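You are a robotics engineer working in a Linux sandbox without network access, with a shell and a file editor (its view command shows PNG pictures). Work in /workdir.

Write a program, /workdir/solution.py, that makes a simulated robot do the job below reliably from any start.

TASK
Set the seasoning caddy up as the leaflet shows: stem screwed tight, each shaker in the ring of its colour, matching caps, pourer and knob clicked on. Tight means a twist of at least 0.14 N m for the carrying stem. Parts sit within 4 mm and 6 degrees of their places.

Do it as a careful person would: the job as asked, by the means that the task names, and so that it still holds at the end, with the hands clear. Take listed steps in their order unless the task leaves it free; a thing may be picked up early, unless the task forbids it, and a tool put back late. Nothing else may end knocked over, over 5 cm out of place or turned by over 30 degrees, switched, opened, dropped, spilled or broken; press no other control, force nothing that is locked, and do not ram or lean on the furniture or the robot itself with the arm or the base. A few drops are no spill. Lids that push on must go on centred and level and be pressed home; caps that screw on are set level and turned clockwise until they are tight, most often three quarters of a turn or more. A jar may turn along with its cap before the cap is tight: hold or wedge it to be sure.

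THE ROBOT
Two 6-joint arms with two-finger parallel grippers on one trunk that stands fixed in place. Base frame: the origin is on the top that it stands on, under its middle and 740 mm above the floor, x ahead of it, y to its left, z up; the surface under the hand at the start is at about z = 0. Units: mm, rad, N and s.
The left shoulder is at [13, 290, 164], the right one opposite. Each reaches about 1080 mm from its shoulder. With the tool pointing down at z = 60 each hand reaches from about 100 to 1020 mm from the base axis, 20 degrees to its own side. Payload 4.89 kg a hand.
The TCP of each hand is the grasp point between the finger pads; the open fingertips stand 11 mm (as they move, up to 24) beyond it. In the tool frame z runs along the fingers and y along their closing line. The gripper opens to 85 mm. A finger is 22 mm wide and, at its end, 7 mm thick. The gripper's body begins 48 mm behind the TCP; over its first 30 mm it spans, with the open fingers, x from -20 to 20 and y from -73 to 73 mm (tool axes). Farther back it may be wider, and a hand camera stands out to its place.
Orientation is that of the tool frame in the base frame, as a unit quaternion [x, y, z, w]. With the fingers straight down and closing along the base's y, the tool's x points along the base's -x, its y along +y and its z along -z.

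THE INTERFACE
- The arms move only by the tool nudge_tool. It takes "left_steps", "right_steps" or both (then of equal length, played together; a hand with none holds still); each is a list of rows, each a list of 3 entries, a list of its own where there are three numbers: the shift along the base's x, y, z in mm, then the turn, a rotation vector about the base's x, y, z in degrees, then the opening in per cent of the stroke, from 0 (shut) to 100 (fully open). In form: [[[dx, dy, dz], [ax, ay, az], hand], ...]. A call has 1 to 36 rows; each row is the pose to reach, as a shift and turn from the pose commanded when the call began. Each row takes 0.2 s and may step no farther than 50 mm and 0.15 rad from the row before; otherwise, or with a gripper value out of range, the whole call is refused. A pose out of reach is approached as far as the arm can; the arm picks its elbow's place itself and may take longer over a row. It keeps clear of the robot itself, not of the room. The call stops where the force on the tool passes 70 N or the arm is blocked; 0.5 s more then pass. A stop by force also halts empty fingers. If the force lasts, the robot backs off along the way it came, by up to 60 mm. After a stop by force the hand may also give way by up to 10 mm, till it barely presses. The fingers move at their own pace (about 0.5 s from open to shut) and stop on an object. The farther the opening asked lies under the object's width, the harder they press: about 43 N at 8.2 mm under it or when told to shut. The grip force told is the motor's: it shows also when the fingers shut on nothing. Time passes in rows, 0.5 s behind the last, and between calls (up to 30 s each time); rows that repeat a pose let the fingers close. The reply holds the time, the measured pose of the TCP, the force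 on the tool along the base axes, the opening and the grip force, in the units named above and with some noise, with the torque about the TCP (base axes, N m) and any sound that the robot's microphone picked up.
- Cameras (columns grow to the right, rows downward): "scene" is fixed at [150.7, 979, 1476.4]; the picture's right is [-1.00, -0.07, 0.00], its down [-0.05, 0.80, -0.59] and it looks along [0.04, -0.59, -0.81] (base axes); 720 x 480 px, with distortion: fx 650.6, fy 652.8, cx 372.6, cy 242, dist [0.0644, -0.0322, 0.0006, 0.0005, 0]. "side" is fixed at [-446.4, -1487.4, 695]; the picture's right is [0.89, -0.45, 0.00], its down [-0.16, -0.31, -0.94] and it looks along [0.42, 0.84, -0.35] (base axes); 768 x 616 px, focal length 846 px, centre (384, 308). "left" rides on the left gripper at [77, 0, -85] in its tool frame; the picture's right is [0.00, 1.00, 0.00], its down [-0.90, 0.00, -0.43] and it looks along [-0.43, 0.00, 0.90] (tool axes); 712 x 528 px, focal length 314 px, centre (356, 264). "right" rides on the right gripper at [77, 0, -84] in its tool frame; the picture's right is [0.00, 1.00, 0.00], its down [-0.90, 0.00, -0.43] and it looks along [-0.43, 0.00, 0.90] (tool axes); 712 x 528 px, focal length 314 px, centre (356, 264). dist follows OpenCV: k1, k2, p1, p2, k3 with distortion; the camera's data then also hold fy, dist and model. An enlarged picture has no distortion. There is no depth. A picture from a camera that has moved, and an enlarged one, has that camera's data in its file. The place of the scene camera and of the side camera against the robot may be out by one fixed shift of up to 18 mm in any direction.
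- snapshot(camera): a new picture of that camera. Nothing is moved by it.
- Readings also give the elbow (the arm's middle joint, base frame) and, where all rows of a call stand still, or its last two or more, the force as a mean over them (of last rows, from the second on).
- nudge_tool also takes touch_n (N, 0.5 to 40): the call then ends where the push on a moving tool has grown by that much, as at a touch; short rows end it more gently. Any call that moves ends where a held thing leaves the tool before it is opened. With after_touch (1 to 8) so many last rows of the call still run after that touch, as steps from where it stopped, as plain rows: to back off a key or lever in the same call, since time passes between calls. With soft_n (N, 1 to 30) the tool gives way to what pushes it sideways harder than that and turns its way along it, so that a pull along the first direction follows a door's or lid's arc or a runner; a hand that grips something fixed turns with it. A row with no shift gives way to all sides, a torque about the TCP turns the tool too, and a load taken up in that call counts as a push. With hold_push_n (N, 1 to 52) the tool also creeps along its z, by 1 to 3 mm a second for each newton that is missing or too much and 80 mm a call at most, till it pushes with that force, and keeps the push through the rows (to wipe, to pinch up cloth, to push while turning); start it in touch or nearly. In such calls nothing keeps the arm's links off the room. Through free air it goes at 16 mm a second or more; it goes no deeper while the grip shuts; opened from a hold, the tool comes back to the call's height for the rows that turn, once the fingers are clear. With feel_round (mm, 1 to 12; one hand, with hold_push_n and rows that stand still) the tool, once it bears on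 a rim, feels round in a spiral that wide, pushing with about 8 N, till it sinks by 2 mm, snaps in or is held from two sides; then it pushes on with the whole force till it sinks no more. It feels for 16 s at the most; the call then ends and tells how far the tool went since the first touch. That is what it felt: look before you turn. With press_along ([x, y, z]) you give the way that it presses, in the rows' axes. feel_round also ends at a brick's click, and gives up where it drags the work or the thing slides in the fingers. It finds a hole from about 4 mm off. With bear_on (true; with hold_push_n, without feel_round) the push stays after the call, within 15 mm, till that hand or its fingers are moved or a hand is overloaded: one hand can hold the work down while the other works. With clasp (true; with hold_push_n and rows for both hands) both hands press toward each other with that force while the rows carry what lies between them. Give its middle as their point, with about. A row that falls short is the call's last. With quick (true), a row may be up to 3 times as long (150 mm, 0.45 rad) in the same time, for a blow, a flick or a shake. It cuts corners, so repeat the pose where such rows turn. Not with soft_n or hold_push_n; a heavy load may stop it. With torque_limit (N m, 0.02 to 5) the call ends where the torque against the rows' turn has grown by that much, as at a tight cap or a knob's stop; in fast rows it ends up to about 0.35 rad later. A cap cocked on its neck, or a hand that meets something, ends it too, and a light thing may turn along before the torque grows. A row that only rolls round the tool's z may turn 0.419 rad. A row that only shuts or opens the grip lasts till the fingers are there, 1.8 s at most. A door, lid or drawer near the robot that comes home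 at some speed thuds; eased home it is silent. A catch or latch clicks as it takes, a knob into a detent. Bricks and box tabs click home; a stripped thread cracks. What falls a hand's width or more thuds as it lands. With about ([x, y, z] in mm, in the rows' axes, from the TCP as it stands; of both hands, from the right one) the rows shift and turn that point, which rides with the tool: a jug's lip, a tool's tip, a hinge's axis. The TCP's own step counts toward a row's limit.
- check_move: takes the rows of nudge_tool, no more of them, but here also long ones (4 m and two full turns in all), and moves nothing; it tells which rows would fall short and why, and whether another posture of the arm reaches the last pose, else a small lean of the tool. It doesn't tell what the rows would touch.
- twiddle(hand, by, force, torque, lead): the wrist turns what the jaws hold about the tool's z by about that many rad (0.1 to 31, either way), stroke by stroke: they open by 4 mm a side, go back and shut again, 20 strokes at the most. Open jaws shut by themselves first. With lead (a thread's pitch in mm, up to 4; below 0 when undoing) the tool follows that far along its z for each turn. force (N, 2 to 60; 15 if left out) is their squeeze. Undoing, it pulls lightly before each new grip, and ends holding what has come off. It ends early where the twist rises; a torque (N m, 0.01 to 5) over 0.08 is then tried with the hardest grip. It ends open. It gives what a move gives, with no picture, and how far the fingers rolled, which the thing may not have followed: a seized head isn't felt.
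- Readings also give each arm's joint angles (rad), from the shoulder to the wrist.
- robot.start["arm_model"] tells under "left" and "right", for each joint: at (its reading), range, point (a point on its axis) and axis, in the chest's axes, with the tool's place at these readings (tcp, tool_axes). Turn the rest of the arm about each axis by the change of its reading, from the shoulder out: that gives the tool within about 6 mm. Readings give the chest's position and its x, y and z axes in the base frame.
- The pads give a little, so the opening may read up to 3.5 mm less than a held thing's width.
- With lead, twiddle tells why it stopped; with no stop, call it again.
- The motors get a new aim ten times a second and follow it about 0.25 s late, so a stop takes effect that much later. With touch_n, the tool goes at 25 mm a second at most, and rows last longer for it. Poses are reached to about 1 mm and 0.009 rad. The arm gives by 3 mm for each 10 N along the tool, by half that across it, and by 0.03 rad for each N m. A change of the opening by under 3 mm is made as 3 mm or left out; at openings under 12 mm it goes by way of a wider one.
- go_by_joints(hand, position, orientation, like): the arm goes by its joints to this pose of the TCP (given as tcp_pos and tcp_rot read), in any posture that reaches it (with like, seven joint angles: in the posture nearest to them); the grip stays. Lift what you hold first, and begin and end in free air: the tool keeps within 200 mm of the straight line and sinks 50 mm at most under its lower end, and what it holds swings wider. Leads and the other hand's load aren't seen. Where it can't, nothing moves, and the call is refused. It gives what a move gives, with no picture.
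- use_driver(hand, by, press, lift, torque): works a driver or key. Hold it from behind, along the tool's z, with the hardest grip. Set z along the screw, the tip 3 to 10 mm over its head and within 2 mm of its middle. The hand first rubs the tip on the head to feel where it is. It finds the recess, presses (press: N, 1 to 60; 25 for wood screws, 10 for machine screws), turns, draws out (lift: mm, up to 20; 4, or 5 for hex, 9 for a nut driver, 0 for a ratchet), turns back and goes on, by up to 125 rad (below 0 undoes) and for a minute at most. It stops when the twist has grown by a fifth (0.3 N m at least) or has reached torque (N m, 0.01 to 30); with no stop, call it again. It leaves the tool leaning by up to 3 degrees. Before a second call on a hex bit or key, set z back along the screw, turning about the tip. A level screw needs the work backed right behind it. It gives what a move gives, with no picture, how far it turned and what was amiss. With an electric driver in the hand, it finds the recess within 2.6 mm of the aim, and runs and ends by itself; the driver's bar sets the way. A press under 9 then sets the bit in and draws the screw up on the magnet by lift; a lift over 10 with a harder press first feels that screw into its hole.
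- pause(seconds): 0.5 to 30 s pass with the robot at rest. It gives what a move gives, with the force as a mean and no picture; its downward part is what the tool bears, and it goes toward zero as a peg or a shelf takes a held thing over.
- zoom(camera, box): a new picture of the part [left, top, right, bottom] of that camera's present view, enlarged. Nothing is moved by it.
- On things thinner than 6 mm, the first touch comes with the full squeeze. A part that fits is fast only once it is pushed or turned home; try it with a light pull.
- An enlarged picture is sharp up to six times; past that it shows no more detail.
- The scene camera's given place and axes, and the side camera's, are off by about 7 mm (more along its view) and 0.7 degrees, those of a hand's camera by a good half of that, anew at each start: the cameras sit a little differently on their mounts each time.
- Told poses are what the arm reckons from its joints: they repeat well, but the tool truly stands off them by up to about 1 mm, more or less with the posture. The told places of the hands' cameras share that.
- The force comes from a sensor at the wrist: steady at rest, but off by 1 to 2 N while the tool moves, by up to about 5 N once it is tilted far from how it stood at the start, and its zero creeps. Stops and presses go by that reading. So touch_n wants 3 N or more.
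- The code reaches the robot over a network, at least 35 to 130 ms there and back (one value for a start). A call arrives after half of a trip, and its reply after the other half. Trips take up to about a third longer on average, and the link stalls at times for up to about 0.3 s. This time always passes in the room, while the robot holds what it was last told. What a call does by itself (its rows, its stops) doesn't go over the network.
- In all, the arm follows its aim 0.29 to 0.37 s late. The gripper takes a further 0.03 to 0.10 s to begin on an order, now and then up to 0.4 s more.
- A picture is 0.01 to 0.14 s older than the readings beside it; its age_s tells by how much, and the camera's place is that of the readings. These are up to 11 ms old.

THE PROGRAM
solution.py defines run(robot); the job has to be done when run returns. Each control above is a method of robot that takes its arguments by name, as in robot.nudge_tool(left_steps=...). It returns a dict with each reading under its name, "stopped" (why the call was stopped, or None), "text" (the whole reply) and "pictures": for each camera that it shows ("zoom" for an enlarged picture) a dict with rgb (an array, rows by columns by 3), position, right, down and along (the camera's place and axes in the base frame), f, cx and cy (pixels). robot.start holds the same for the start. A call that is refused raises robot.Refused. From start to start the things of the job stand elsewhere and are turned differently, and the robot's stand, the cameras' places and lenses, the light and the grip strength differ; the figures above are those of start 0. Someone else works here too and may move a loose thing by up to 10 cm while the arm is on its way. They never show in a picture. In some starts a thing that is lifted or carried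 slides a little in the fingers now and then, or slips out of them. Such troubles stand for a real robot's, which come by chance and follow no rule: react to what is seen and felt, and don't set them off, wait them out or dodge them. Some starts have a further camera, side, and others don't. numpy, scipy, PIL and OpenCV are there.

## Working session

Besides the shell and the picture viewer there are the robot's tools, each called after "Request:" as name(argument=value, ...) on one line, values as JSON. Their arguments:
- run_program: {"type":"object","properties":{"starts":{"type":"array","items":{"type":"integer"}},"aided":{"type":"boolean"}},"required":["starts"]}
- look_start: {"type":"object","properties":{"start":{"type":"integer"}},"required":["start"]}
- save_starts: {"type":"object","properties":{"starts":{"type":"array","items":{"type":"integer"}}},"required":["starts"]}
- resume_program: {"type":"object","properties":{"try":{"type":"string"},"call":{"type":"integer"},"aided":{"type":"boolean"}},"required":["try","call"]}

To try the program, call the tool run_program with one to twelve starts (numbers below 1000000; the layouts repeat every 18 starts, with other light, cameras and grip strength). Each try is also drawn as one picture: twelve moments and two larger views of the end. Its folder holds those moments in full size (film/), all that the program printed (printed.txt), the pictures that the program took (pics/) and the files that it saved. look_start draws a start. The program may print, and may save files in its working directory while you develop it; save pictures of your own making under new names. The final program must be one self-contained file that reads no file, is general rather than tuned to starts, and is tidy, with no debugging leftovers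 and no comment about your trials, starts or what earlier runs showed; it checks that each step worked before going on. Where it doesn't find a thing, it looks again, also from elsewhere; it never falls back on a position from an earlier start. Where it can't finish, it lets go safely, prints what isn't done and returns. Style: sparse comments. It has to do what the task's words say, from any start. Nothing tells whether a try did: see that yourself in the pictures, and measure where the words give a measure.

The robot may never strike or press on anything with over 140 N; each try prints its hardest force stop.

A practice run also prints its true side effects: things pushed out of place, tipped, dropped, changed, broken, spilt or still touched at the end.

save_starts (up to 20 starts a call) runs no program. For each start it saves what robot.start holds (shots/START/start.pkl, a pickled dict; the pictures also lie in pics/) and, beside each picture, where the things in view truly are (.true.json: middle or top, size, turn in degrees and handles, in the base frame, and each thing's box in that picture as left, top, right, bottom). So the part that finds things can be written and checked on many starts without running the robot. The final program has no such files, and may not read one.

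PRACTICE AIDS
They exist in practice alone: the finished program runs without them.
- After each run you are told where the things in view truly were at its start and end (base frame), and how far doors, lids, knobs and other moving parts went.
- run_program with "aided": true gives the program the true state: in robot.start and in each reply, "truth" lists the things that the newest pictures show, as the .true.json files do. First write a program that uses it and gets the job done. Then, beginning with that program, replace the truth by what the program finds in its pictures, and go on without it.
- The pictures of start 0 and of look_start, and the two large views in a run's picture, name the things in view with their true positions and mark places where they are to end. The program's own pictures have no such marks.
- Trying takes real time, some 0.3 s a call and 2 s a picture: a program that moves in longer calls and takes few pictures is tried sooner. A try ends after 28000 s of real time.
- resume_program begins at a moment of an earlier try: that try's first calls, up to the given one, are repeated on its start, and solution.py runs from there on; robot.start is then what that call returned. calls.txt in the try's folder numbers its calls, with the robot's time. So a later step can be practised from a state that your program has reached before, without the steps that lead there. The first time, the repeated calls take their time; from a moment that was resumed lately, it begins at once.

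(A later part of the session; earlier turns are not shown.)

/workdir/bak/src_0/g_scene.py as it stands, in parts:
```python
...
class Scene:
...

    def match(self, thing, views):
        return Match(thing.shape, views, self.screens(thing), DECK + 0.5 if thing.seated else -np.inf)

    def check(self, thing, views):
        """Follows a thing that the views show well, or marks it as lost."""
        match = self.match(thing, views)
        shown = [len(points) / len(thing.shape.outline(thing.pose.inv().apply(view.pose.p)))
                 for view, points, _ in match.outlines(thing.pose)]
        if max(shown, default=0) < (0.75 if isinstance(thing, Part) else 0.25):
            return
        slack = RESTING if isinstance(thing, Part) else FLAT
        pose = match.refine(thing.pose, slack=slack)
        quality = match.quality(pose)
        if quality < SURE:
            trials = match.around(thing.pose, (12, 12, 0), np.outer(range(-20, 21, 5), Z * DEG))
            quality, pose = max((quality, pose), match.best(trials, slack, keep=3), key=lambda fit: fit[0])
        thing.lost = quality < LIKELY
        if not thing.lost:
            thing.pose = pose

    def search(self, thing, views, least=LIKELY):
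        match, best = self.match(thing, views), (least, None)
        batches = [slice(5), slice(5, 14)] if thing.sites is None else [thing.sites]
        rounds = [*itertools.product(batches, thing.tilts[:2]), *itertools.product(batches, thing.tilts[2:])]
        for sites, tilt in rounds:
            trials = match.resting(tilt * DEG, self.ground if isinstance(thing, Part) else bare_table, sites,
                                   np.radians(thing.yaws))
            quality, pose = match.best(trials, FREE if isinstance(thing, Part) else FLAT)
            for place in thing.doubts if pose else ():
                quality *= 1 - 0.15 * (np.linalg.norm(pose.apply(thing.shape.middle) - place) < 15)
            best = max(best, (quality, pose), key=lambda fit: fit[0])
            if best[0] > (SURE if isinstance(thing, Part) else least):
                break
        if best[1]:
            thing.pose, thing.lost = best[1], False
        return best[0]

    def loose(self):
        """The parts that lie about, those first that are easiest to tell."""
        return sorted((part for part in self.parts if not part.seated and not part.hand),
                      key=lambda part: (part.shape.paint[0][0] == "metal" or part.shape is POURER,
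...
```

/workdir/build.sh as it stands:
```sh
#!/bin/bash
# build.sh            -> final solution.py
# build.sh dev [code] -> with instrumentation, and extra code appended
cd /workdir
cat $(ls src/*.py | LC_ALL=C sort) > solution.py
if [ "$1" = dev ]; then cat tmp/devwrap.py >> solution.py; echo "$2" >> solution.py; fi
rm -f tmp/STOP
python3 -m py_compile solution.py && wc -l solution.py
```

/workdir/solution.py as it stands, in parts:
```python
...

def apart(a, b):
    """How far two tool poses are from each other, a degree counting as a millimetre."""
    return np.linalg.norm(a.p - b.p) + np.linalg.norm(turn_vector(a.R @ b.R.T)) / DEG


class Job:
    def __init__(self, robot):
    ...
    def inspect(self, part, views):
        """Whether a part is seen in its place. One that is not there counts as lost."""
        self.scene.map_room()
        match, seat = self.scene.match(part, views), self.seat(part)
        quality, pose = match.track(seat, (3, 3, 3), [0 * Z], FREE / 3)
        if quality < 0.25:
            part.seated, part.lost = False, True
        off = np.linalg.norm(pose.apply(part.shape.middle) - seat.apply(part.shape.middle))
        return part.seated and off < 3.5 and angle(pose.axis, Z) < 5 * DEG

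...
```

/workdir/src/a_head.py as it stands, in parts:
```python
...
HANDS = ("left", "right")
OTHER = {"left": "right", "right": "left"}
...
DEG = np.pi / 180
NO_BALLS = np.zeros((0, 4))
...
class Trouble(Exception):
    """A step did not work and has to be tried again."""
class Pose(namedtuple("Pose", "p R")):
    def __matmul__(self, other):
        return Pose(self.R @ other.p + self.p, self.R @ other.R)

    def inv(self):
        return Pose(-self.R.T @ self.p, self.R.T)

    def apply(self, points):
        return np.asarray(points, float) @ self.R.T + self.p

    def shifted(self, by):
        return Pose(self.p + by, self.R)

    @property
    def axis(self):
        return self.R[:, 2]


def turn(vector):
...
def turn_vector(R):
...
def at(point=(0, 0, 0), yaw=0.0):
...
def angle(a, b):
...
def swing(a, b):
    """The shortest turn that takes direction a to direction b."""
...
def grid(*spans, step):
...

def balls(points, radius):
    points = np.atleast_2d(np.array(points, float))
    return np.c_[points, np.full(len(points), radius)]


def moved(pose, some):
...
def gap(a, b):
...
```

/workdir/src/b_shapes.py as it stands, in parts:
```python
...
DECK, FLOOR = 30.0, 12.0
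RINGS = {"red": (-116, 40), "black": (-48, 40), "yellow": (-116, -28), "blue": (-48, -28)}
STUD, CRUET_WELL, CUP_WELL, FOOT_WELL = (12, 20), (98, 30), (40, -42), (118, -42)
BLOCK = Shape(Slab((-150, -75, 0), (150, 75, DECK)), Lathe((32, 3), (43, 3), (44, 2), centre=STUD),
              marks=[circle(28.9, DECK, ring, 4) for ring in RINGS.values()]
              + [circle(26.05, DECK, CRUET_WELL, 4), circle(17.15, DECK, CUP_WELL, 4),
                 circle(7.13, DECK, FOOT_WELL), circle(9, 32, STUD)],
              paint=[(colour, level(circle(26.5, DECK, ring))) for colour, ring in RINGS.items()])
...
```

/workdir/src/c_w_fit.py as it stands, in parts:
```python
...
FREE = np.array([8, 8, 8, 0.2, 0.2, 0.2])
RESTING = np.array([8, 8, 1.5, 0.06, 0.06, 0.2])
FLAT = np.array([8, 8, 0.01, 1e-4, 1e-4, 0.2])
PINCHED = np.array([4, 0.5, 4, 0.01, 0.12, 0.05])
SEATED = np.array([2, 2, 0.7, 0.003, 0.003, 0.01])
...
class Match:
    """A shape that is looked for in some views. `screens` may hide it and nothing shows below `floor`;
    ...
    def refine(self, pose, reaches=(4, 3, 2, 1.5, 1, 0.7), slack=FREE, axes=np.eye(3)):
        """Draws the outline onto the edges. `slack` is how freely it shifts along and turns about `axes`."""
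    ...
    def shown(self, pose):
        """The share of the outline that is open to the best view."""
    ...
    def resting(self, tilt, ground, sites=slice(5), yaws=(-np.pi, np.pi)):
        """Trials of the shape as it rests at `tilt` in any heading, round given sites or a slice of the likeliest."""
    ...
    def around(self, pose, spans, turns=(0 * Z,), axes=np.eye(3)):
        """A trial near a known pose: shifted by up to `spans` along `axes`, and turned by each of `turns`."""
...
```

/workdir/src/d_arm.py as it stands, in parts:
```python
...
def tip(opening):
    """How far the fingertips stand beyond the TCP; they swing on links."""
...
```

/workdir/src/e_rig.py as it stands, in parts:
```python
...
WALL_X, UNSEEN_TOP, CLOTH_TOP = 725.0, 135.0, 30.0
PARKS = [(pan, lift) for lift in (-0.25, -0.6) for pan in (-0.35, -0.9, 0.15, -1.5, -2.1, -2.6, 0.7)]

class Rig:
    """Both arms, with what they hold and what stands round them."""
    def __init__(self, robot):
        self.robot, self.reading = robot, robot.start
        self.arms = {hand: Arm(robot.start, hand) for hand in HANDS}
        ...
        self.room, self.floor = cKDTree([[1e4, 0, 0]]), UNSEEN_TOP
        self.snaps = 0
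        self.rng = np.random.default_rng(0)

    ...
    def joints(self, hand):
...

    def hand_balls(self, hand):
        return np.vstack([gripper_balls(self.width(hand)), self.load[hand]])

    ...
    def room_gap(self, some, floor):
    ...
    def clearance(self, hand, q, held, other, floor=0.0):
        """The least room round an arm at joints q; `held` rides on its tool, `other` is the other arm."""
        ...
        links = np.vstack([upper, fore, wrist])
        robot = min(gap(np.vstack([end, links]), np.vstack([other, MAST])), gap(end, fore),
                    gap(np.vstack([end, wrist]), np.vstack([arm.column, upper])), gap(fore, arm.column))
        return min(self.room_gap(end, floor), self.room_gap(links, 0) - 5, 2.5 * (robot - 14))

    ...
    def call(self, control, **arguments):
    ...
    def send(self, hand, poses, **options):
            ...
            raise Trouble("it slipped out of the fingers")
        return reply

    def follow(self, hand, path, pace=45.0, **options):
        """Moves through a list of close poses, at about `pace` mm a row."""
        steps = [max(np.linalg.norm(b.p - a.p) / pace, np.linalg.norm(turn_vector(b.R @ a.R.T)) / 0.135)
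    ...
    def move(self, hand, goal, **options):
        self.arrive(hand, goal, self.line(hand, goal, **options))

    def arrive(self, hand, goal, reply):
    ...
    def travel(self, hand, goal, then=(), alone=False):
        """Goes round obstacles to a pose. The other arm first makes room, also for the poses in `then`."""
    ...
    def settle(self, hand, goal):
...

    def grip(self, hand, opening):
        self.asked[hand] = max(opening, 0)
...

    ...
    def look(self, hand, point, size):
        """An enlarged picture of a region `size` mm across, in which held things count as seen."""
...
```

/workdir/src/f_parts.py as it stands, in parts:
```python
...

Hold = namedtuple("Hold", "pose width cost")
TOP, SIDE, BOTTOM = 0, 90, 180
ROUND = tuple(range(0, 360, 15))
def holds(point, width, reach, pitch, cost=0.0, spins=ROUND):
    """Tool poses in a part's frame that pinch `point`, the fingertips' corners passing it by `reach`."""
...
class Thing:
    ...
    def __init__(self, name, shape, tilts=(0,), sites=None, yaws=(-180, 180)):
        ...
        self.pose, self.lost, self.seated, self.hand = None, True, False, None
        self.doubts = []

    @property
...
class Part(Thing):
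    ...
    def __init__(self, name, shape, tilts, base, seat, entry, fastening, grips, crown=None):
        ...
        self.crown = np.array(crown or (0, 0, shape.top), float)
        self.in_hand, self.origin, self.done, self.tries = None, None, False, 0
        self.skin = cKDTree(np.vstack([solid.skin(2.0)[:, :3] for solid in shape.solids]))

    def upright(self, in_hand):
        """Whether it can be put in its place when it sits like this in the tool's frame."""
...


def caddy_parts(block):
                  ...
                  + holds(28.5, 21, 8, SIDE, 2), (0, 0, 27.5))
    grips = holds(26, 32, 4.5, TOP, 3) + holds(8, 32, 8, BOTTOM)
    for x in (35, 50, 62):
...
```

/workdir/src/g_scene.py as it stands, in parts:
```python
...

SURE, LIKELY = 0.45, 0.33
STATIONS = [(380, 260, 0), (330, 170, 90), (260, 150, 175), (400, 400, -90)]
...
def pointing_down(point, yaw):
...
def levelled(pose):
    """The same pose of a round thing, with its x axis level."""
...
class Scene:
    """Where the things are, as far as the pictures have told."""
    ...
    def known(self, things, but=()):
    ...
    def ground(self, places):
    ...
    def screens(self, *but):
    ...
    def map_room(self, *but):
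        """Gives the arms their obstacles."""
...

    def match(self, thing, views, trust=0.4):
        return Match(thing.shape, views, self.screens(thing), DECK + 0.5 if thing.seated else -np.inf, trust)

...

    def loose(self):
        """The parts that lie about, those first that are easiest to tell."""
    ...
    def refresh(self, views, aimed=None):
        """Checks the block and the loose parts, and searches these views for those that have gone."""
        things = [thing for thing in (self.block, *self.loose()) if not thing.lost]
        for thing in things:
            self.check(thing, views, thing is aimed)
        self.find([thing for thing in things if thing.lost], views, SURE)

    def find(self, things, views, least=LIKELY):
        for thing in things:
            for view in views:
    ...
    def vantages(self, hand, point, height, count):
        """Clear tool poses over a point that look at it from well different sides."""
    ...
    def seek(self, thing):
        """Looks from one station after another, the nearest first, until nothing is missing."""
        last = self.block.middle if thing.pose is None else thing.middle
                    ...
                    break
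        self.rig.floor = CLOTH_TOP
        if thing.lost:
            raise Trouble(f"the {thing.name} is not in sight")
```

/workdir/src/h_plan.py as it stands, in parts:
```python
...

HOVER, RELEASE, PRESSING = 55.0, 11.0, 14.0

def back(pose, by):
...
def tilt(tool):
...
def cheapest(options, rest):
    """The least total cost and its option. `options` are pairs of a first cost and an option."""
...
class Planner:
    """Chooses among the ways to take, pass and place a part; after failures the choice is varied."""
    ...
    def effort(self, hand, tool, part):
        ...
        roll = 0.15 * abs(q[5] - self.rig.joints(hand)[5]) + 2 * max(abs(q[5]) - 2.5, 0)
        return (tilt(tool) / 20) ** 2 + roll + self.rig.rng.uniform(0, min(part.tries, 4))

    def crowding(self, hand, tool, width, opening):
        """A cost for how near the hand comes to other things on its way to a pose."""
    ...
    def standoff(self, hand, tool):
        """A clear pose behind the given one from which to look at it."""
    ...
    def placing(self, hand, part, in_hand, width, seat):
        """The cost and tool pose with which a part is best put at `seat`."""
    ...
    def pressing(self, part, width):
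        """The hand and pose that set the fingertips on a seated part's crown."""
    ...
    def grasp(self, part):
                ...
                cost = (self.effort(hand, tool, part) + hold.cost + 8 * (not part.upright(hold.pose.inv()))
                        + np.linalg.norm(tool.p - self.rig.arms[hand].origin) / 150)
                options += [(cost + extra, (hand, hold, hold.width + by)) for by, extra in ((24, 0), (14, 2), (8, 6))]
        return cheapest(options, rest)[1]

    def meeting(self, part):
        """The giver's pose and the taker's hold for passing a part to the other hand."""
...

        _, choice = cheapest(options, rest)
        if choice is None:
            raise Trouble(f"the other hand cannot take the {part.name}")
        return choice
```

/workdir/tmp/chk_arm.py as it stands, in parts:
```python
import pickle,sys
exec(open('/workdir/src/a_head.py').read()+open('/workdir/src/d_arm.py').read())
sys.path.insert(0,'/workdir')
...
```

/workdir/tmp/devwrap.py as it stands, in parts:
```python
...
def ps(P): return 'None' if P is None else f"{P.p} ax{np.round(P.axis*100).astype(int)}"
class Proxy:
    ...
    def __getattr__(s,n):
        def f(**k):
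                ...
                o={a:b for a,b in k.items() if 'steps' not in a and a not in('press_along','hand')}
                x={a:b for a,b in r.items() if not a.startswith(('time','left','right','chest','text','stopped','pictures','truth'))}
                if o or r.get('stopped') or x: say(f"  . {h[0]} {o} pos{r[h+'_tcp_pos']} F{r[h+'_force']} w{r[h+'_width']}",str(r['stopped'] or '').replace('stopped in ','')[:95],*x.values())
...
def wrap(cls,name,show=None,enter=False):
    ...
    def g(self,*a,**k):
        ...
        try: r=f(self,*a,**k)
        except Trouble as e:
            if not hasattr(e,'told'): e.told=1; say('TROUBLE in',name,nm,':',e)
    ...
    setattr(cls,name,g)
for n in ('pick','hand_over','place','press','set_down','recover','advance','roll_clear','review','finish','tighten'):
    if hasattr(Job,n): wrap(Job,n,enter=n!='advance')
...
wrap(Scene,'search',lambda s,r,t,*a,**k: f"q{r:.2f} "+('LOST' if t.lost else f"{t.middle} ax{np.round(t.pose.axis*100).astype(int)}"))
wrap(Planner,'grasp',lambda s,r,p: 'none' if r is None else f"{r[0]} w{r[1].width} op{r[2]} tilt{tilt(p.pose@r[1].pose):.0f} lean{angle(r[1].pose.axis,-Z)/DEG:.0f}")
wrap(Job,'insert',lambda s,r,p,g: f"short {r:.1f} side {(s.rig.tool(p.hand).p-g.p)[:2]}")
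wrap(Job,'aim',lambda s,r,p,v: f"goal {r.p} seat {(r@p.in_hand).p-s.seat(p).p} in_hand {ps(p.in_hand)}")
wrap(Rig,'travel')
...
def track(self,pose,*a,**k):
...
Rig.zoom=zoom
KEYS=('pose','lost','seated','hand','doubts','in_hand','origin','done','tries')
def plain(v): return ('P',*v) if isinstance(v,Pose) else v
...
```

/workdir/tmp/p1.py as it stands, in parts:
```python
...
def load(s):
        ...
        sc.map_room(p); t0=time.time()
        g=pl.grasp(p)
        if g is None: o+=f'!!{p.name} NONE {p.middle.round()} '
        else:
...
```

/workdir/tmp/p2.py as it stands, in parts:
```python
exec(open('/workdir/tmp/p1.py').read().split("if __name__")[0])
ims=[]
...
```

```bash
cd /workdir && rm -rf bak/src012 && cp -r src bak/src012 && python3 - <<'E'
import re
def sub(f,a,b,n=1):
    s=open(f).read(); assert s.count(a)>=1,(f,a); s=s.replace(a,b) if n==0 else s.replace(a,b,n); open(f,'w').write(s)
f='src/e_rig.py'
sub(f,"PARKS = [","GIVE = np.array([0.15, 0.15, 0.3])\nPARKS = [")
sub(f,"        self.snaps = 0\n","        self.barred = {hand: [] for hand in HANDS}\n        self.snaps = 0\n")
sub(f,"    def hand_balls(self, hand):","    def force(self, hand):\n        return np.array(self.reading[hand + \"_force\"], float)\n\n    def hand_balls(self, hand):")
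sub(f,"""gap(end, fore),
                    gap(np.vstack([end, wrist]), np.vstack([arm.column, upper])), gap(fore, arm.column))""",
"""gap(end, np.vstack([upper, fore])),
                    gap(np.vstack([end, wrist, fore]), arm.column), gap(wrist, upper) - 10)""")
sub(f,"""                break
        return reply

    def line""","""                break
        if not reply["stopped"] and np.linalg.norm(self.tool(hand).p - path[-1].p) > 5:
            self.barred[hand].append(path[-1])
        return reply

    def line""")
sub(f,"""        self.arrive(hand, goal, self.line(hand, goal, **options))
""","""        reply = self.line(hand, goal, **options)
        if "left the tool" in str(reply["stopped"]):
            reply = self.line(hand, goal, **options)
        self.arrive(hand, goal, reply)
""")
sub(f,"    def grip(self, hand, opening):","""    def lean(self, hand, push):
        \"\"\"Shifts the arm's aim by as much as the arm gives under this push.\"\"\"
        tool = self.tool(hand)
        self.send(hand, [tool @ at(GIVE * (push @ tool.R))] * 3)

    def push(self, hand, force):
        \"\"\"Bears down ever harder until something snaps or the force is reached, then eases off.\"\"\"
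        snaps, rest = self.snaps, self.force(hand)
        for _ in range(int(force / 6) + 1):
            missing = force - (self.force(hand) - rest)[2]
            if missing < 2 or self.snaps > snaps:
                break
            self.lean(hand, -min(missing, 12) * Z)
        self.lean(hand, self.force(hand) - rest)

    def rub(self, hand, poses, force, **options):
        \"\"\"Goes through some poses while bearing down, then eases off.\"\"\"
        rest = self.force(hand)
        self.send(hand, poses, hold_push_n=force, press_along=[0, 0, -1], **options)
        self.lean(hand, self.force(hand) - rest)

    def grip(self, hand, opening):""")
f='src/a_head.py'
sub(f,"def balls(points, radius):","""def apart(a, b):
    \"\"\"How far two poses are from each other, a degree counting as a millimetre.\"\"\"
    return np.linalg.norm(a.p - b.p) + np.linalg.norm(turn_vector(a.R @ b.R.T)) / DEG


def balls(points, radius):""")
f='src/f_parts.py'
sub(f,'Hold = namedtuple("Hold", "pose width cost")','Hold = namedtuple("Hold", "pose width cost drag", defaults=[None])')
sub(f,"        self.doubts = []\n","        self.doubts, self.sought = [], False\n")
sub(f,"        self.in_hand, self.origin, self.done, self.tries = None, None, False, 0\n",
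"        self.in_hand, self.origin, self.done = None, None, False\n        self.tries, self.misses, self.used = 0, 0, []\n")
sub(f,"holds(26, 32, 4.5, TOP, 3)","holds(26, 32, 4.5, TOP, 2)")

f='src/g_scene.py'
sub(f,"SURE, LIKELY = 0.45, 0.33","SURE, LIKELY, FAINT = 0.45, 0.33, 0.2")
s=open(f).read()
a=s.index("    def match(self, thing"); b=s.index("    def loose(self)")
s=s[:a]+'''    def match(self, thing, views):
        on_block = thing is not self.block and not thing.hand and self.ground(thing.middle[None, :2])[0] == DECK
        return Match(thing.shape, views, self.screens(thing), DECK - 1 if on_block else -np.inf, 0.4)

    def check(self, thing, views, needed=FAINT):
        """Follows a thing in some views, or marks it as lost."""
        part = isinstance(thing, Part)
        turns = np.outer(range(-20, 21, 5) if part else (-2, 0, 2), Z * DEG)
        quality, pose = self.match(thing, views).track(thing.pose, (12, 12, 0), turns, RESTING if part else FLAT)
        thing.lost, thing.sought = quality < needed, False
        if quality > LIKELY:
            thing.pose = pose

    def sunk(self, part, views):
        """The best fit of a part that has fallen into its place or into a well of the block."""
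        match = Match(part.shape, views, self.screens(part), DECK - 1)
        spots = [part.seat.shifted(4 * Z)]
        if part.shape.round and part.shape.top > 25:
            spots += [at((*well, FLOOR + 4)) for well in (*RINGS.values(), CRUET_WELL)]
        return match.best([match.around(self.block.pose @ spot, (3, 3, 6))[0] for spot in spots], FREE / 2, keep=4)

    def search(self, thing, views, least=LIKELY):
        """Looks all over the views for a thing; a less usual way to rest needs a better fit."""
        match, part = Match(thing.shape, views, self.screens(thing)), isinstance(thing, Part)
        batches = [slice(5), slice(5, 14)] if thing.sites is None else [thing.sites]
        best, handled = (least, None), part and thing.origin is not None

        def rated(quality, pose, weight):
            places = thing.doubts if pose else ()
            doubts = sum(np.linalg.norm(pose.apply(thing.shape.middle) - place) < 15 for place in places)
            return quality * weight * 0.85 ** doubts, pose

        if handled:
            best = max(best, rated(*self.sunk(thing, views), 0.9), key=first)
        for tilts, weight in ((thing.tilts[:2], 1), (thing.tilts[2:], 0.85)):
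            for sites, lean in itertools.product(batches, tilts):
                if best[1] is None or part and (best[0] < SURE or handled and sites is batches[0]):
                    trials = match.resting(lean * DEG, self.ground if part else bare_table, sites,
                                           np.radians(thing.yaws))
                    best = max(best, rated(*match.best(trials, FREE if part else FLAT), weight), key=first)
        if best[1]:
            thing.pose, thing.lost = best[1], False
            if handled:
                off = (self.block.pose @ thing.seat).inv() @ thing.pose
                thing.seated = np.hypot(*off.p[:2]) < 4 and abs(off.p[2]) < thing.entry and angle(off.axis, Z) < 8 * DEG
        return best[0]

'''+s[b:]
a=s.index("        for thing in things:\n            self.check"); b=s.index("        self.find([thing for thing in things if thing.lost]")
s=s[:a]+'''        for thing in things:
            if thing is aimed:
                self.check(thing, views, LIKELY)
            elif self.match(thing, views).shown(thing.pose) > (0.3 if thing is self.block else 0.75):
                self.check(thing, views)
'''+s[b:]
s=s.replace('''        self.rig.floor = CLOTH_TOP
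        if thing.lost:''','''        self.rig.floor = CLOTH_TOP
        thing.sought = True
        if thing.lost:''')
s=s.replace('until nothing is missing."""','until a thing is found."""')
open(f,'w').write(s)

f='src/h_plan.py'
sub(f,"HOVER, RELEASE, PRESSING = 55.0, 11.0, 14.0","HOVER, RELEASE, PRESSING, ROLLING, DRAG = 55.0, 11.0, 14.0, 4.0, 36.0")
sub(f,"""        return (tilt(tool) / 20) ** 2 + roll + self.rig.rng.uniform(0, min(part.tries, 4))""",
"""        barred = any(np.linalg.norm(tool.p - pose.p) < 25 and angle(tool.axis, pose.axis) < 10 * DEG
                     for pose in self.rig.barred[hand])
        return (tilt(tool) / 20) ** 2 + roll + 12 * barred + self.rig.rng.uniform(0, min(part.tries, 4))""")
sub(f,"""                        + np.linalg.norm(tool.p - self.rig.arms[hand].origin) / 150)""",
"""                        + np.linalg.norm(tool.p - self.rig.arms[hand].origin) / 150
                        + 3 * sum(hold is used for used in part.used))""")
sub(f,"    def meeting(self, part):",'''    def rolling(self, part):
        """The hand, hold and opening with which the fingertips draw a low part toward the open."""
        rig, skin = self.rig, part.pose.apply(part.shape.skin[:, :3])
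        ridge = skin[skin[:, 2] > skin[:, 2].max() - 1].mean(0)
        heading = np.arctan2(part.pose.axis[1], part.pose.axis[0])
        body, columns = moved(part.pose, part.shape.balls), np.vstack([arm.column for arm in rig.arms.values()])
        options = []
        for yaw in heading + np.radians((90, -90) if part.rolls else ROUND[::2]):
            way = turn(Z * yaw)[:, 0]
            ahead, open_air = body + np.r_[DRAG / 2 * way + 2 * Z, 0], balls(ridge + 50 * way + 20 * Z, 60)
            if min(rig.room_gap(ahead, -np.inf), gap(ahead, columns)) > 0:
                hemmed = -min(rig.room_gap(open_air, -np.inf), gap(open_air, columns) - 30, 0) / 3
                for hand, lean, spin in itertools.product(HANDS, (0, 15, 30), (0, np.pi)):
                    R = turn(Z * yaw) @ turn(Y * lean * DEG)
                    tool = Pose(ridge - DRAG / 4 * way, R) @ pointing_down((-11 * (lean > 0), 0, tip(ROLLING)), spin)
                    hold = Hold(part.pose.inv() @ tool, ROLLING, 0, DRAG * way)
                    options.append((hemmed + self.effort(hand, tool, part), (hand, hold, ROLLING)))

        def rest(option):
            hand, hold, _ = option
            tool = part.pose @ hold.pose
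            return sum(self.crowding(hand, pose, ROLLING, ROLLING) for pose in (tool, tool.shifted(hold.drag)))

        return cheapest(options, rest)[1] if np.ptp(skin[:, 2]) < 56 else None

    def access(self, part):
        """How to take a part, or how to draw it clear first where it is hemmed in."""
        grasp = self.grasp(part)
        if grasp:
            hand, hold, opening = grasp
            if opening > hold.width + 10 and self.crowding(hand, part.pose @ hold.pose, hold.width, opening) < 7:
                return grasp
        return (not grasp or part.tries % 3 < 2) and self.rolling(part) or grasp

    def resting_place(self, part):
        """A free spot for a held part: upright if it is held so, else as it lay before."""
        scene = self.scene
        spots = np.vstack([part.origin.apply(part.shape.middle)]
                          + [board.pose.apply(grid((-60, 60), (-60, 60), (0, 0), step=30))
                             for board in scene.known(scene.boards)])
        others = np.vstack([scene.screens(part), moved(scene.block.pose, BLOCK.balls)])
        spot = max(spots, key=lambda spot: min(gap(balls(spot, 0), others), 110) - np.linalg.norm(spot - part.middle) / 20)
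        R = part.origin.R
        if angle(part.in_hand.axis, -Z) < 50 * DEG:
            R = swing(part.origin.axis, Z) @ R if part.origin.axis[2] > 0 else np.eye(3)
        p = spot - R @ part.shape.middle
        return Pose(np.r_[p[:2], scene.ground(spot[None, :2])[0] - (part.shape.skin[:, :3] @ R[2]).min()], R)

    def meeting(self, part):''')
sub(f,'''        _, choice = cheapest(options, rest)
        if choice is None:
            raise Trouble(f"the other hand cannot take the {part.name}")
        return choice
''','''        return cheapest(options, rest)[1]
''')
sub('src/f_parts.py',"    def upright(self, in_hand):",'''    @property
    def rolls(self):
        return self.shape.round and abs(self.pose.axis[2]) < 0.5

    def upright(self, in_hand):''')
E
cat > src/i_job.py <<'E'
# ---------------------------------------------------------------- the job

SQUEEZE, TWIST, PITCH, TRIES = 9.0, 0.24, 1.0, 12
PINCH_PUSH, FULL_PUSH = 21.0, 49.0


class Job:
    def __init__(self, robot):
        self.rig = Rig(robot)
        self.scene = Scene(self.rig)
        self.planner = Planner(self.scene)
        self.troubles = Trouble, robot.Refused

    def seat(self, part):
        return self.scene.block.pose @ part.seat

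    def carry(self, part, hand, in_hand):
        part.hand, part.in_hand = hand, in_hand
        self.rig.load[hand] = moved(in_hand, part.shape.balls)
        self.scene.map_room()

    def let_go(self, hand):
        self.rig.load[hand] = NO_BALLS
        self.rig.grip(hand, self.rig.width(hand) + RELEASE)
        self.rig.move(hand, back(self.rig.tool(hand), 65), pace=12)

    def close_in(self, hand, goal, width):
        """Moves the open fingers round a part and shuts them on it."""
        rig = self.rig
        opening = rig.asked[hand]
        rig.line(hand, goal, pace=5, touch_n=6)
        if np.linalg.norm(rig.tool(hand).p - goal.p) > 3.5:
            raise Trouble("the fingers met something")
        rig.grip(hand, width - SQUEEZE)
        if not -4.5 < rig.width(hand) - width < 3:
            rig.grip(hand, opening)
            raise Trouble("the fingers did not get the part")

    def approach(self, part):
        """Brings a hand close to a part, looking twice on the way. Gives the hand and its hold."""
        rig, scene, planner = self.rig, self.scene, self.planner
        for _ in range(4):
            if part.shape.round:
                part.pose = levelled(part.pose)
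            scene.map_room(part)
            access = planner.access(part)
            scene.map_room()
            if not access:
                raise Trouble(f"there is no room to take the {part.name}")
            hand, hold, opening = access
            planned = part.pose @ hold.pose
            if abs(rig.width(hand) - opening) > 2:
                rig.grip(hand, opening)
            rig.travel(hand, planner.standoff(hand, planned), then=[planned, back(planned, 45)])
            far = rig.look(hand, part.middle, 250)
            scene.refresh([far], part)
            if part.lost:
                part.doubts.append(part.middle)
                raise Trouble(f"the {part.name} is not where it was")
            scene.map_room(part)
            goal = part.pose @ hold.pose
            if apart(goal, planned) < 15 and planner.crowding(hand, goal, hold.width, opening) < np.inf:
                break
        else:
            raise Trouble(f"the {part.name} does not stay in one place")
        rig.move(hand, back(goal, 45), pace=25)
        near = rig.look(hand, part.middle, part.shape.size + 60)
        scene.check(part, [near])
        if not part.lost:
            scene.check(part, [near, far])
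        if part.lost or apart(part.pose @ hold.pose, goal) > 15:
            raise Trouble(f"the {part.name} has moved")
        rig.settle(hand, back(part.pose @ hold.pose, 45))
        return hand, hold

    def pick(self, part):
        rig = self.rig
        hand, hold = self.approach(part)
        part.used.append(hold)
        if hold.drag is not None:
            return self.draw_clear(part, hand, hold)
        self.close_in(hand, part.pose @ hold.pose, hold.width)
        if part.seated:
            return self.release(part, hand, self.screw(hand))
        part.origin, part.misses = part.pose, 0
        self.carry(part, hand, hold.pose.inv())
        rig.move(hand, rig.tool(hand).shifted(50 * Z), pace=12)

    def draw_clear(self, part, hand, hold):
        """Rolls or slides a part a little way under the fingertips."""
        rig = self.rig
        part.tries += 1
        if rig.line(hand, (part.pose @ hold.pose).shifted(-6 * Z), pace=3, touch_n=4)["stopped"]:
            shares = np.clip(np.linspace(-0.15, 1.15, 26), 0, 1)
            rig.rub(hand, [rig.tool(hand).shifted(share * hold.drag) for share in shares], 5)
            part.pose = part.pose.shifted(hold.drag / (2 if part.rolls else 1))
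        rig.move(hand, back(rig.tool(hand), 60), pace=8)

    def refit(self, part, views):
        """Finds how a part sits in the fingers."""
        tool = self.rig.tool(part.hand)
        match, pose = self.scene.match(part, views), tool @ part.in_hand
        for span, lean in ((9, 24), (18, 60)):
            turns = np.outer(range(-lean, lean + 1, 6), Y * DEG)
            quality, fit = match.track(pose, (span, 0, span), turns, PINCHED, tool.R)
            if quality > LIKELY:
                break
        if quality > FAINT:
            self.carry(part, part.hand, tool.inv() @ fit)

    def hand_over(self, part):
        """Passes a part to the other hand, which takes it by its top. Tells whether there was a way."""
        rig, giver, taker = self.rig, part.hand, OTHER[part.hand]
        self.refit(part, [rig.look(giver, part.middle, part.shape.size + 60)])
        meeting = self.planner.meeting(part)
        if not meeting:
            return False
        pose, hold = meeting
        rig.grip(taker, hold.width + 20)
        rig.travel(giver, pose)
        views = [rig.look(giver, (pose @ part.in_hand).apply(part.shape.middle), part.shape.size + 60)]
        before = part.in_hand
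        self.refit(part, views)
        if apart(before, part.in_hand) > 6:
            raise Trouble(f"the {part.name} slid in the fingers")
        goal = part.pose @ hold.pose
        rig.travel(taker, back(goal, 80), alone=True)
        rig.move(taker, back(goal, 45), pace=25)
        view = rig.look(taker, part.middle, part.shape.size + 60)
        quality, seen = self.scene.match(part, [view]).track(part.pose, (3, 3, 3), [0 * Z], SEATED * [1, 1, 3, 5, 5, 1])
        if quality > LIKELY and apart(seen, part.pose) < 8:
            goal = seen @ hold.pose
        rig.settle(taker, back(goal, 45))
        self.close_in(taker, goal, hold.width)
        part.misses = 0
        self.carry(part, taker, hold.pose.inv())
        self.let_go(giver)
        return True

    def aim(self, part, view):
        """The tool pose that seats a held part, by a view of both the part and what it goes onto."""
        scene, base = self.scene, part.base
        self.refit(part, [view])
        seat = scene.match(scene.block, [view]).refine(scene.block.pose, (2, 1.5, 1, 0.7), SEATED) @ part.seat
        if base is not scene.block:
            match, expected = scene.match(base, [view]), seat @ part.seat.inv() @ base.seat
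            seen = match.refine(expected, (2, 1.5, 1, 0.7), SEATED * [0.3, 0.3, 0.1, 1, 1, 1])
            if match.shown(seen) > 0.4 and match.quality(seen) < FAINT / 2:
                base.done, base.seated, base.lost = False, False, True
                raise Trouble(f"the {base.name} has left its place")
            seat = seat.shifted(np.clip(seen.p - expected.p, -1, 1) * [1, 1, 0])
        R = swing(part.pose.axis, Z) @ part.pose.R if part.shape.round else seat.R
        return Pose(seat.p, R) @ part.in_hand.inv()

    def insert(self, part, goal):
        """Lowers a held part into its place. Tells how far short of home it ends."""
        rig, hand, snaps = self.rig, part.hand, self.rig.snaps

        def short():
            return rig.tool(hand).p[2] - goal.p[2]

        rig.line(hand, goal.shifted(-1.5 * Z), pace=2, touch_n=4)
        if short() > part.entry - 5:
            rig.rub(hand, [rig.tool(hand)] * 8, 10, feel_round=5)
        if short() > part.entry - 5:
            part.misses += 1
            raise Trouble(f"the {part.name} did not go in")
        if part.fastening == "click" and rig.snaps == snaps:
            rig.push(hand, PINCH_PUSH)
        elif short() > (6 if part.fastening == "screw" else 2) and rig.snaps == snaps:
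            rig.push(hand, 8)
        return short()

    def screw(self, hand):
        """Turns the stem clockwise. Tells whether the twist was reached."""
        for _ in range(5):
            stopped = self.rig.call("twiddle", hand=hand, by=12, force=20, torque=TWIST, lead=PITCH)["stopped"]
            self.rig.asked[hand] = self.rig.width(hand)
            if stopped:
                return "torque asked" in stopped
        return False

    def place(self, part):
        """Puts a held part in its place. Tells whether the hand has room for that."""
        rig, scene, hand = self.rig, self.scene, part.hand
        for _ in range(3):
            _, planned = self.planner.placing(hand, part, part.in_hand, rig.width(hand), self.seat(part))
            if planned is None:
                return False
            rig.travel(hand, planned.shifted((part.entry + HOVER) * Z), then=[planned])
            view = rig.look(hand, self.seat(part).apply(part.entry * Z), 250)
            self.refit(part, [view])
            scene.refresh([view], scene.block)
            if scene.block.lost:
                raise Trouble("the block is not where it was")
            goal = self.aim(part, view)
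            if not part.upright(part.in_hand):
                return False
            width = rig.width(hand)
            if apart(goal, planned) < 12 and self.planner.crowding(hand, goal.shifted(3 * Z), width, width + 6) < np.inf:
                break
        else:
            return False
        rig.move(hand, goal.shifted((part.entry + 7) * Z), pace=15)
        goal = self.aim(part, rig.look(hand, self.seat(part).apply((part.entry + part.shape.top / 3) * Z), 140))
        rig.settle(hand, goal.shifted((part.entry + 5) * Z))
        snaps = rig.snaps
        short = self.insert(part, goal)
        part.hand, part.seated, rig.load[hand] = None, True, NO_BALLS
        if part.fastening == "screw":
            self.release(part, hand, self.screw(hand))
        else:
            self.release(part, hand, rig.snaps > snaps if part.fastening else short < 3)
        return True

    def release(self, part, hand, firm):
        """Lets go of a part in its place; it is done if it is firm and seen to sit well."""
        self.let_go(hand)
        part.done = self.inspect(part, hand) and firm
        part.tries += not part.done and part.fastening != "click"

    def sighting(self, part, views):
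        """The quality with which a part is seen at its place, and whether it sits well there."""
        seat, middle = self.seat(part), part.shape.middle
        quality, pose = self.scene.match(part, views).track(seat, (3, 3, 3), [0 * Z], FREE / 3)
        return quality, np.linalg.norm(pose.apply(middle) - seat.apply(middle)) < 3.5 and angle(pose.axis, Z) < 5 * DEG

    def inspect(self, part, hand):
        """Whether a part sits well, looking also from above where in doubt. One that is not there counts as lost."""
        rig, scene = self.rig, self.scene
        scene.map_room()
        views = [rig.look(hand, part.middle, 160)]
        quality, well = self.sighting(part, views)
        if quality < LIKELY or not well:
            for pose in scene.vantages(hand, part.middle, 260, 2):
                rig.travel(hand, pose)
                views.append(rig.look(hand, part.middle, 160))
            quality, well = self.sighting(part, views)
        if quality < FAINT:
            part.seated, part.lost = False, True
            raise Trouble(f"the {part.name} is not in its place")
        return well

    def press(self, part):
        """Presses a part that sits loosely in its place home with the fingertips."""
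        rig, scene = self.rig, self.scene
        scene.map_room(part)
        hand, goal = self.planner.pressing(part, PRESSING)
        scene.map_room()
        rig.grip(hand, PRESSING)
        rig.travel(hand, back(goal, 50), then=[goal])
        scene.check(scene.block, [rig.look(hand, part.middle, 250)])
        rig.settle(hand, back(goal, 35))
        rig.line(hand, back(goal, -3), pace=3, touch_n=4)
        if rig.tool(hand).p[2] - goal.p[2] < part.entry:
            rig.push(hand, FULL_PUSH if part.fastening else 10)
        home = abs(rig.tool(hand).p[2] - goal.p[2]) < 3
        rig.move(hand, back(goal, 70), pace=12)
        part.done = self.inspect(part, hand) and home
        if not part.done:
            part.seated = False
            raise Trouble(f"the {part.name} did not go home")

    def set_down(self, part):
        """Puts a held part on a free spot."""
        rig, hand, spot = self.rig, part.hand, self.planner.resting_place(part)
        goal = self.planner.placing(hand, part, part.in_hand, rig.width(hand), spot)[1] or spot @ part.in_hand.inv()
        rig.travel(hand, goal.shifted(50 * Z), then=[goal])
        rig.line(hand, goal.shifted(-5 * Z), pace=4, touch_n=4)
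        part.pose, part.hand = rig.tool(hand) @ part.in_hand, None
        self.let_go(hand)
        self.scene.map_room()

    def held(self):
        return [part for part in self.scene.parts if part.hand]

    def advance(self, part):
        """Does the next thing that a part needs."""
        scene = self.scene
        missing = [thing for thing in scene.missing() if thing in (scene.block, part) or not thing.sought]
        if self.held() and not part.hand:
            self.set_down(self.held()[0])
        elif missing:
            scene.seek(missing[0])
        elif part.hand:
            upright = part.upright(part.in_hand)
            if not (upright and part.misses < 3 and self.place(part)):
                part.tries += int(upright)
                if not self.hand_over(part):
                    part.tries += int(not upright)
                    self.set_down(part)
        elif part.seated and part.fastening != "screw":
            self.press(part)
        else:
            self.pick(part)

    def recover(self):
        """Takes note of a part that has fallen, and draws the hands back after a mishap."""
        rig = self.rig
        for part in self.held():
            if not len(rig.load[part.hand]):
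                part.pose, part.hand, part.lost = rig.tool(part.hand) @ part.in_hand, None, True
                rig.call("pause", seconds=4)
        self.scene.map_room()
        for hand in sorted(HANDS, key=lambda hand: len(rig.load[hand])):
            tool, held, other = rig.tool(hand), rig.hand_balls(hand), rig.body(OTHER[hand])
            away = tool.shifted(45 * Z) if len(rig.load[hand]) else back(tool, 45)
            now, then = (rig.clearance(hand, rig.arms[hand].joints(pose), held, other) for pose in (tool, away))
            if now < min(then, 20):
                rig.line(hand, away, pace=12)

    def attempt(self, step, *arguments):
        """Tells whether a step went without trouble."""
        with suppress(*self.troubles):
            step(*arguments)
            return True
        for _ in range(2):
            with suppress(*self.troubles):
                self.recover()
                break
        return False

    def survey(self):
        rig = self.rig
        for hand in HANDS:
            rig.line(hand, Pose(rig.tool(hand).p * [1, 1, 0] + 400 * Z, rig.tool(hand).R))
        return any(self.attempt(self.scene.explore, rig.rng.uniform(-40, 40, 3) * (n > 0)) for n in range(4))

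    def review(self):
        """Looks over the caddy for parts that have left their places."""
        rig, scene = self.rig, self.scene
        hand, views = min(HANDS, key=lambda hand: np.linalg.norm(rig.tool(hand).p - scene.block.middle)), []
        for pose in scene.vantages(hand, scene.block.middle, 300, 2):
            rig.travel(hand, pose)
            views.append(rig.look(hand, scene.block.middle + 50 * Z, 320))
        done = [part for part in scene.parts if part.done]
        for part in done if views else ():
            if not any(other.base is part for other in done) and self.sighting(part, views)[0] < FAINT:
                self.inspect(part, hand)

    def pending(self):
        return next((part for part in self.scene.parts if not part.done and part.tries < TRIES
                     and (part.base is self.scene.block or part.base.done)), None)

    def run(self):
        for _ in range(3 if self.survey() else 0):
            while part := self.pending():
                if not self.attempt(self.advance, part):
                    part.tries += 1
            for part in self.held() * 3:
                if part.hand:
                    self.attempt(self.set_down, part)
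            if self.attempt(self.review):
                break


def run(robot):
    job = Job(robot)
    job.run()
    left = [part.name for part in job.scene.parts if not part.done]
    print("Not done: " + ", ".join(left) if left else "The caddy is set up.")
E
python3 - <<'E'
def sub(f,a,b):
    s=open(f).read(); assert a in s,(f,a); open(f,'w').write(s.replace(a,b,1))
f='/workdir/src/i_job.py'
sub(f,'''            part.seated, part.lost = False, True
            raise Trouble(f"the {part.name} is not in its place")''','''            part.done, part.seated, part.lost = False, False, True
            raise Trouble(f"the {part.name} is not in its place")''')
sub(f,"part.tries += not part.done and part.fastening != \"click\"","part.tries += int(not part.done and part.fastening != \"click\")")
sub(f,"        scene.check(scene.block, [rig.look(hand, part.middle, 250)])\n","")
f='/workdir/tmp/devwrap.py'
sub(f,"if not a.startswith(('time','left','right','chest','text','stopped','pictures','truth'))}","if not a.startswith(('time','left','right','chest','text','stopped','pictures','truth')) and 'hardest' not in str(b)}")
sub(f,"'roll_clear','review','finish','tighten'","'draw_clear','review'")
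sub(f,"wrap(Planner,'grasp',","wrap(Rig,'lean',lambda s,r,h,p: f\"{p} -> z{s.tool(h).p[2]} F{s.force(h)}\")\nwrap(Job,'sighting',lambda s,r,p,v: f\"q{r[0]:.2f} {r[1]} views{len(v)}\")\nwrap(Planner,'access',")
sub(f,"lambda s,r,p: 'none' if r is None else","lambda s,r,p: 'none' if not r else")
sub(f,"KEYS=('pose','lost','seated','hand','doubts','in_hand','origin','done','tries')","KEYS=('pose','lost','seated','hand','doubts','in_hand','origin','done','tries','misses','sought')")
sub(f,"wrap(Job,'aim',lambda s,r,p,v: f\"goal {r.p} seat {(r@p.in_hand).p-s.seat(p).p} in_hand {ps(p.in_hand)}\")",
"""def baseq(s,p,v):
    if p.base is s.scene.block: return ''
    m=s.scene.match(p.base,[v]); P=m.refine(p.base.pose,(2,1.5,1,.7),SEATED*[.3,.3,.1,1,1,1]); return f" baseq{m.quality(P):.2f} shown{m.shown(P):.2f}"
wrap(Job,'aim',lambda s,r,p,v: f"goal {r.p} seat {(r@p.in_hand).p-s.seat(p).p} in_hand {ps(p.in_hand)}"+baseq(s,p,v))""")
f='/workdir/tmp/p1.py'
sub(f,"g=pl.grasp(p)","g=pl.access(p)\n        for _ in range(4):\n            if g and g[1].drag is not None:\n                T=p.pose@g[1].pose; o+=f'<ROLL {p.name} {g[0]} {g[1].drag.round()} tilt{tilt(T):.0f}> '; p.pose=p.pose.shifted(g[1].drag/(2 if p.rolls else 1)); p.tries+=1; g=pl.access(p)\n        p.tries=0")
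sub(f,"except Trouble as e:","except (Trouble,TypeError) as e:")
sub(f,"if g is None:","if not g:")
E
./build.sh dev && (python3 tmp/p1.py 23 32 18 19 22 25 > tmp/o1.txt 2>&1 & python3 tmp/p1.py 28 29 30 20 33 21 > tmp/o2.txt 2>&1; wait; cat tmp/o1.txt tmp/o2.txt | cut -c1-700)
```

```text
1936 solution.py
23(5): <ROLL black shaker right [  1. -36.   0.] tilt30> [black shaker r tilt16 op+14 c0.0 HO z171 t59/46 lean0 A44 pc0.5 4s] [black cap r tilt16 op+24 c0.0 pc0.6 0s] [yellow cap r tilt16 op+24 c0.0 pc0.6 1s] [pourer r tilt2 op+24 c0.0 HO z175 t56/35 lean0 A12.6 pc0.0 1s]  11s
32(14): [blue shaker l tilt10 op+24 c0.0 pc1.4 2s] <ROLL cruet left [-36.  -0.   0.] tilt0> [cruet l tilt15 op+14 c1.4 HO z172 t45/60 lean0 A50 pc0.0 9s] [pourer r tilt16 op+24 c0.0 HO z170 t49/56 lean0 A12.6 pc0.0 2s]  16s
18(0): [red cap r tilt15 op+24 c0.0 pc0.6 1s] [black cap r tilt16 op+24 c0.0 pc0.1 0s] [pourer r tilt13 op+24 c0.0 HO z183 t56/37 lean15 A12.6 pc0.6 2s] [scoop l tilt11 op+24 c0.0 pc1.6 1s]  8s
19(1): [blue shaker l tilt1 op+24 c0.0 HO z173 t39/54 lean0 A44 pc1.3 2s] [red cap r tilt14 op+24 c0.0 pc0.6 1s] [pourer r tilt16 op+24 c0.0 HO z175 t48/57 lean0 A12.6 pc0.0 2s] [scoop l tilt10 op+24 c0.0 pc1.5 0s]  7s
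22(4): [black shaker l tilt30 op+24 c0.0 HO z171 t24/36 lean0 A44 pc0.4 2s] [red cap l tilt15 op+24 c0.0 pc0.0 0s] [black cap r tilt16 op+24 c0.0 pc0.6 0s] [pourer r tilt2 op+24 c0.0 HO z175 t40/50 lean0 A12.6 pc0.0 1s] [scoop l tilt15 op+24 c0.0 pc1.4 1s]  8s
25(7): [black shaker l tilt2 op+24 c0.0 HO z171 t50/41 lean0 A44 pc0.4 1s] [black cap r tilt16 op+24 c0.0 pc0.6 0s] [blue cap r tilt15 op+24 c0.0 pc0.6 1s] [pourer r tilt2 op+24 c0.3 HO z171 t40/51 lean0 A12.6 pc0.0 1s] [scoop l tilt15 op+24 c0.0 pc0.9 0s]  6s
28(10): [black shaker r tilt1 op+24 c0.0 HO z171 t53/37 lean0 A44 pc0.4 2s] [red cap r tilt15 op+24 c0.0 pc0.6 0s] [black cap r tilt16 op+24 c0.0 pc0.6 0s] [pourer r tilt0 op+24 c0.0 HO z172 t54/37 lean0 A12.6 pc0.0 1s] [scoop l tilt15 op+24 c0.0 pc0.6 1s]  7s
29(11): [knob r tilt15 op+24 c0.0 pc0.6 0s] [black shaker l tilt15 op+24 c0.0 pc0.8 2s] [blue shaker r tilt1 op+24 c0.0 HO z171 t53/37 lean0 A44 pc1.4 1s] [blue cap r tilt14 op+24 c0.0 pc0.6 1s] [pourer r tilt3 op+24 c0.1 HO z175 t40/50 lean0 A12.6 pc0.0 1s]  7s
30(12): [knob r tilt15 op+24 c0.0 pc0.6 0s] [blue shaker l tilt0 op+24 c0.0 HO z175 t44/49 lean0 A44 pc1.4 1s] [yellow cap r tilt17 op+24 c0.1 pc0.6 0s] [cruet l tilt20 op+24 c0.0 HO z170 t56/49 lean0 A50 pc0.0 2s] [pourer r tilt1 op+24 c0.0 HO z177 t39/53 lean0 A12.6 pc0.0 1s] [scoop l tilt16 op+24 c0.0 pc1.5 0s]  8s
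20(2): [red cap r tilt21 op+24 c0.2 pc0.6 0s] [cruet l tilt1 op+24 c0.0 HO z171 t50/41 lean0 A50 pc0.0 1s] [pourer r tilt17 op+24 c0.0 HO z173 t38/52 lean15 A12.6 pc0.6 2s] [scoop l tilt15 op+24 c0.0 pc0.8 2s]  9s
33(15): [red cap r tilt15 op+24 c0.0 pc0.6 0s] [cruet l tilt7 op+24 c0.0 HO z171 t42/34 lean0 A50 pc0.0 1s] [pourer r tilt1 op+24 c0.0 HO z175 t40/50 lean0 A12.6 pc0.0 1s] [scoop l tilt11 op+24 c0.0 pc0.8 1s]  9s
21(3): [blue shaker r tilt1 op+24 c0.0 HO z171 t53/37 lean0 A44 pc1.4 2s] [pourer r tilt1 op+24 c0.0 HO z175 t40/50 lean0 A12.6 pc0.0 1s]  7s
```

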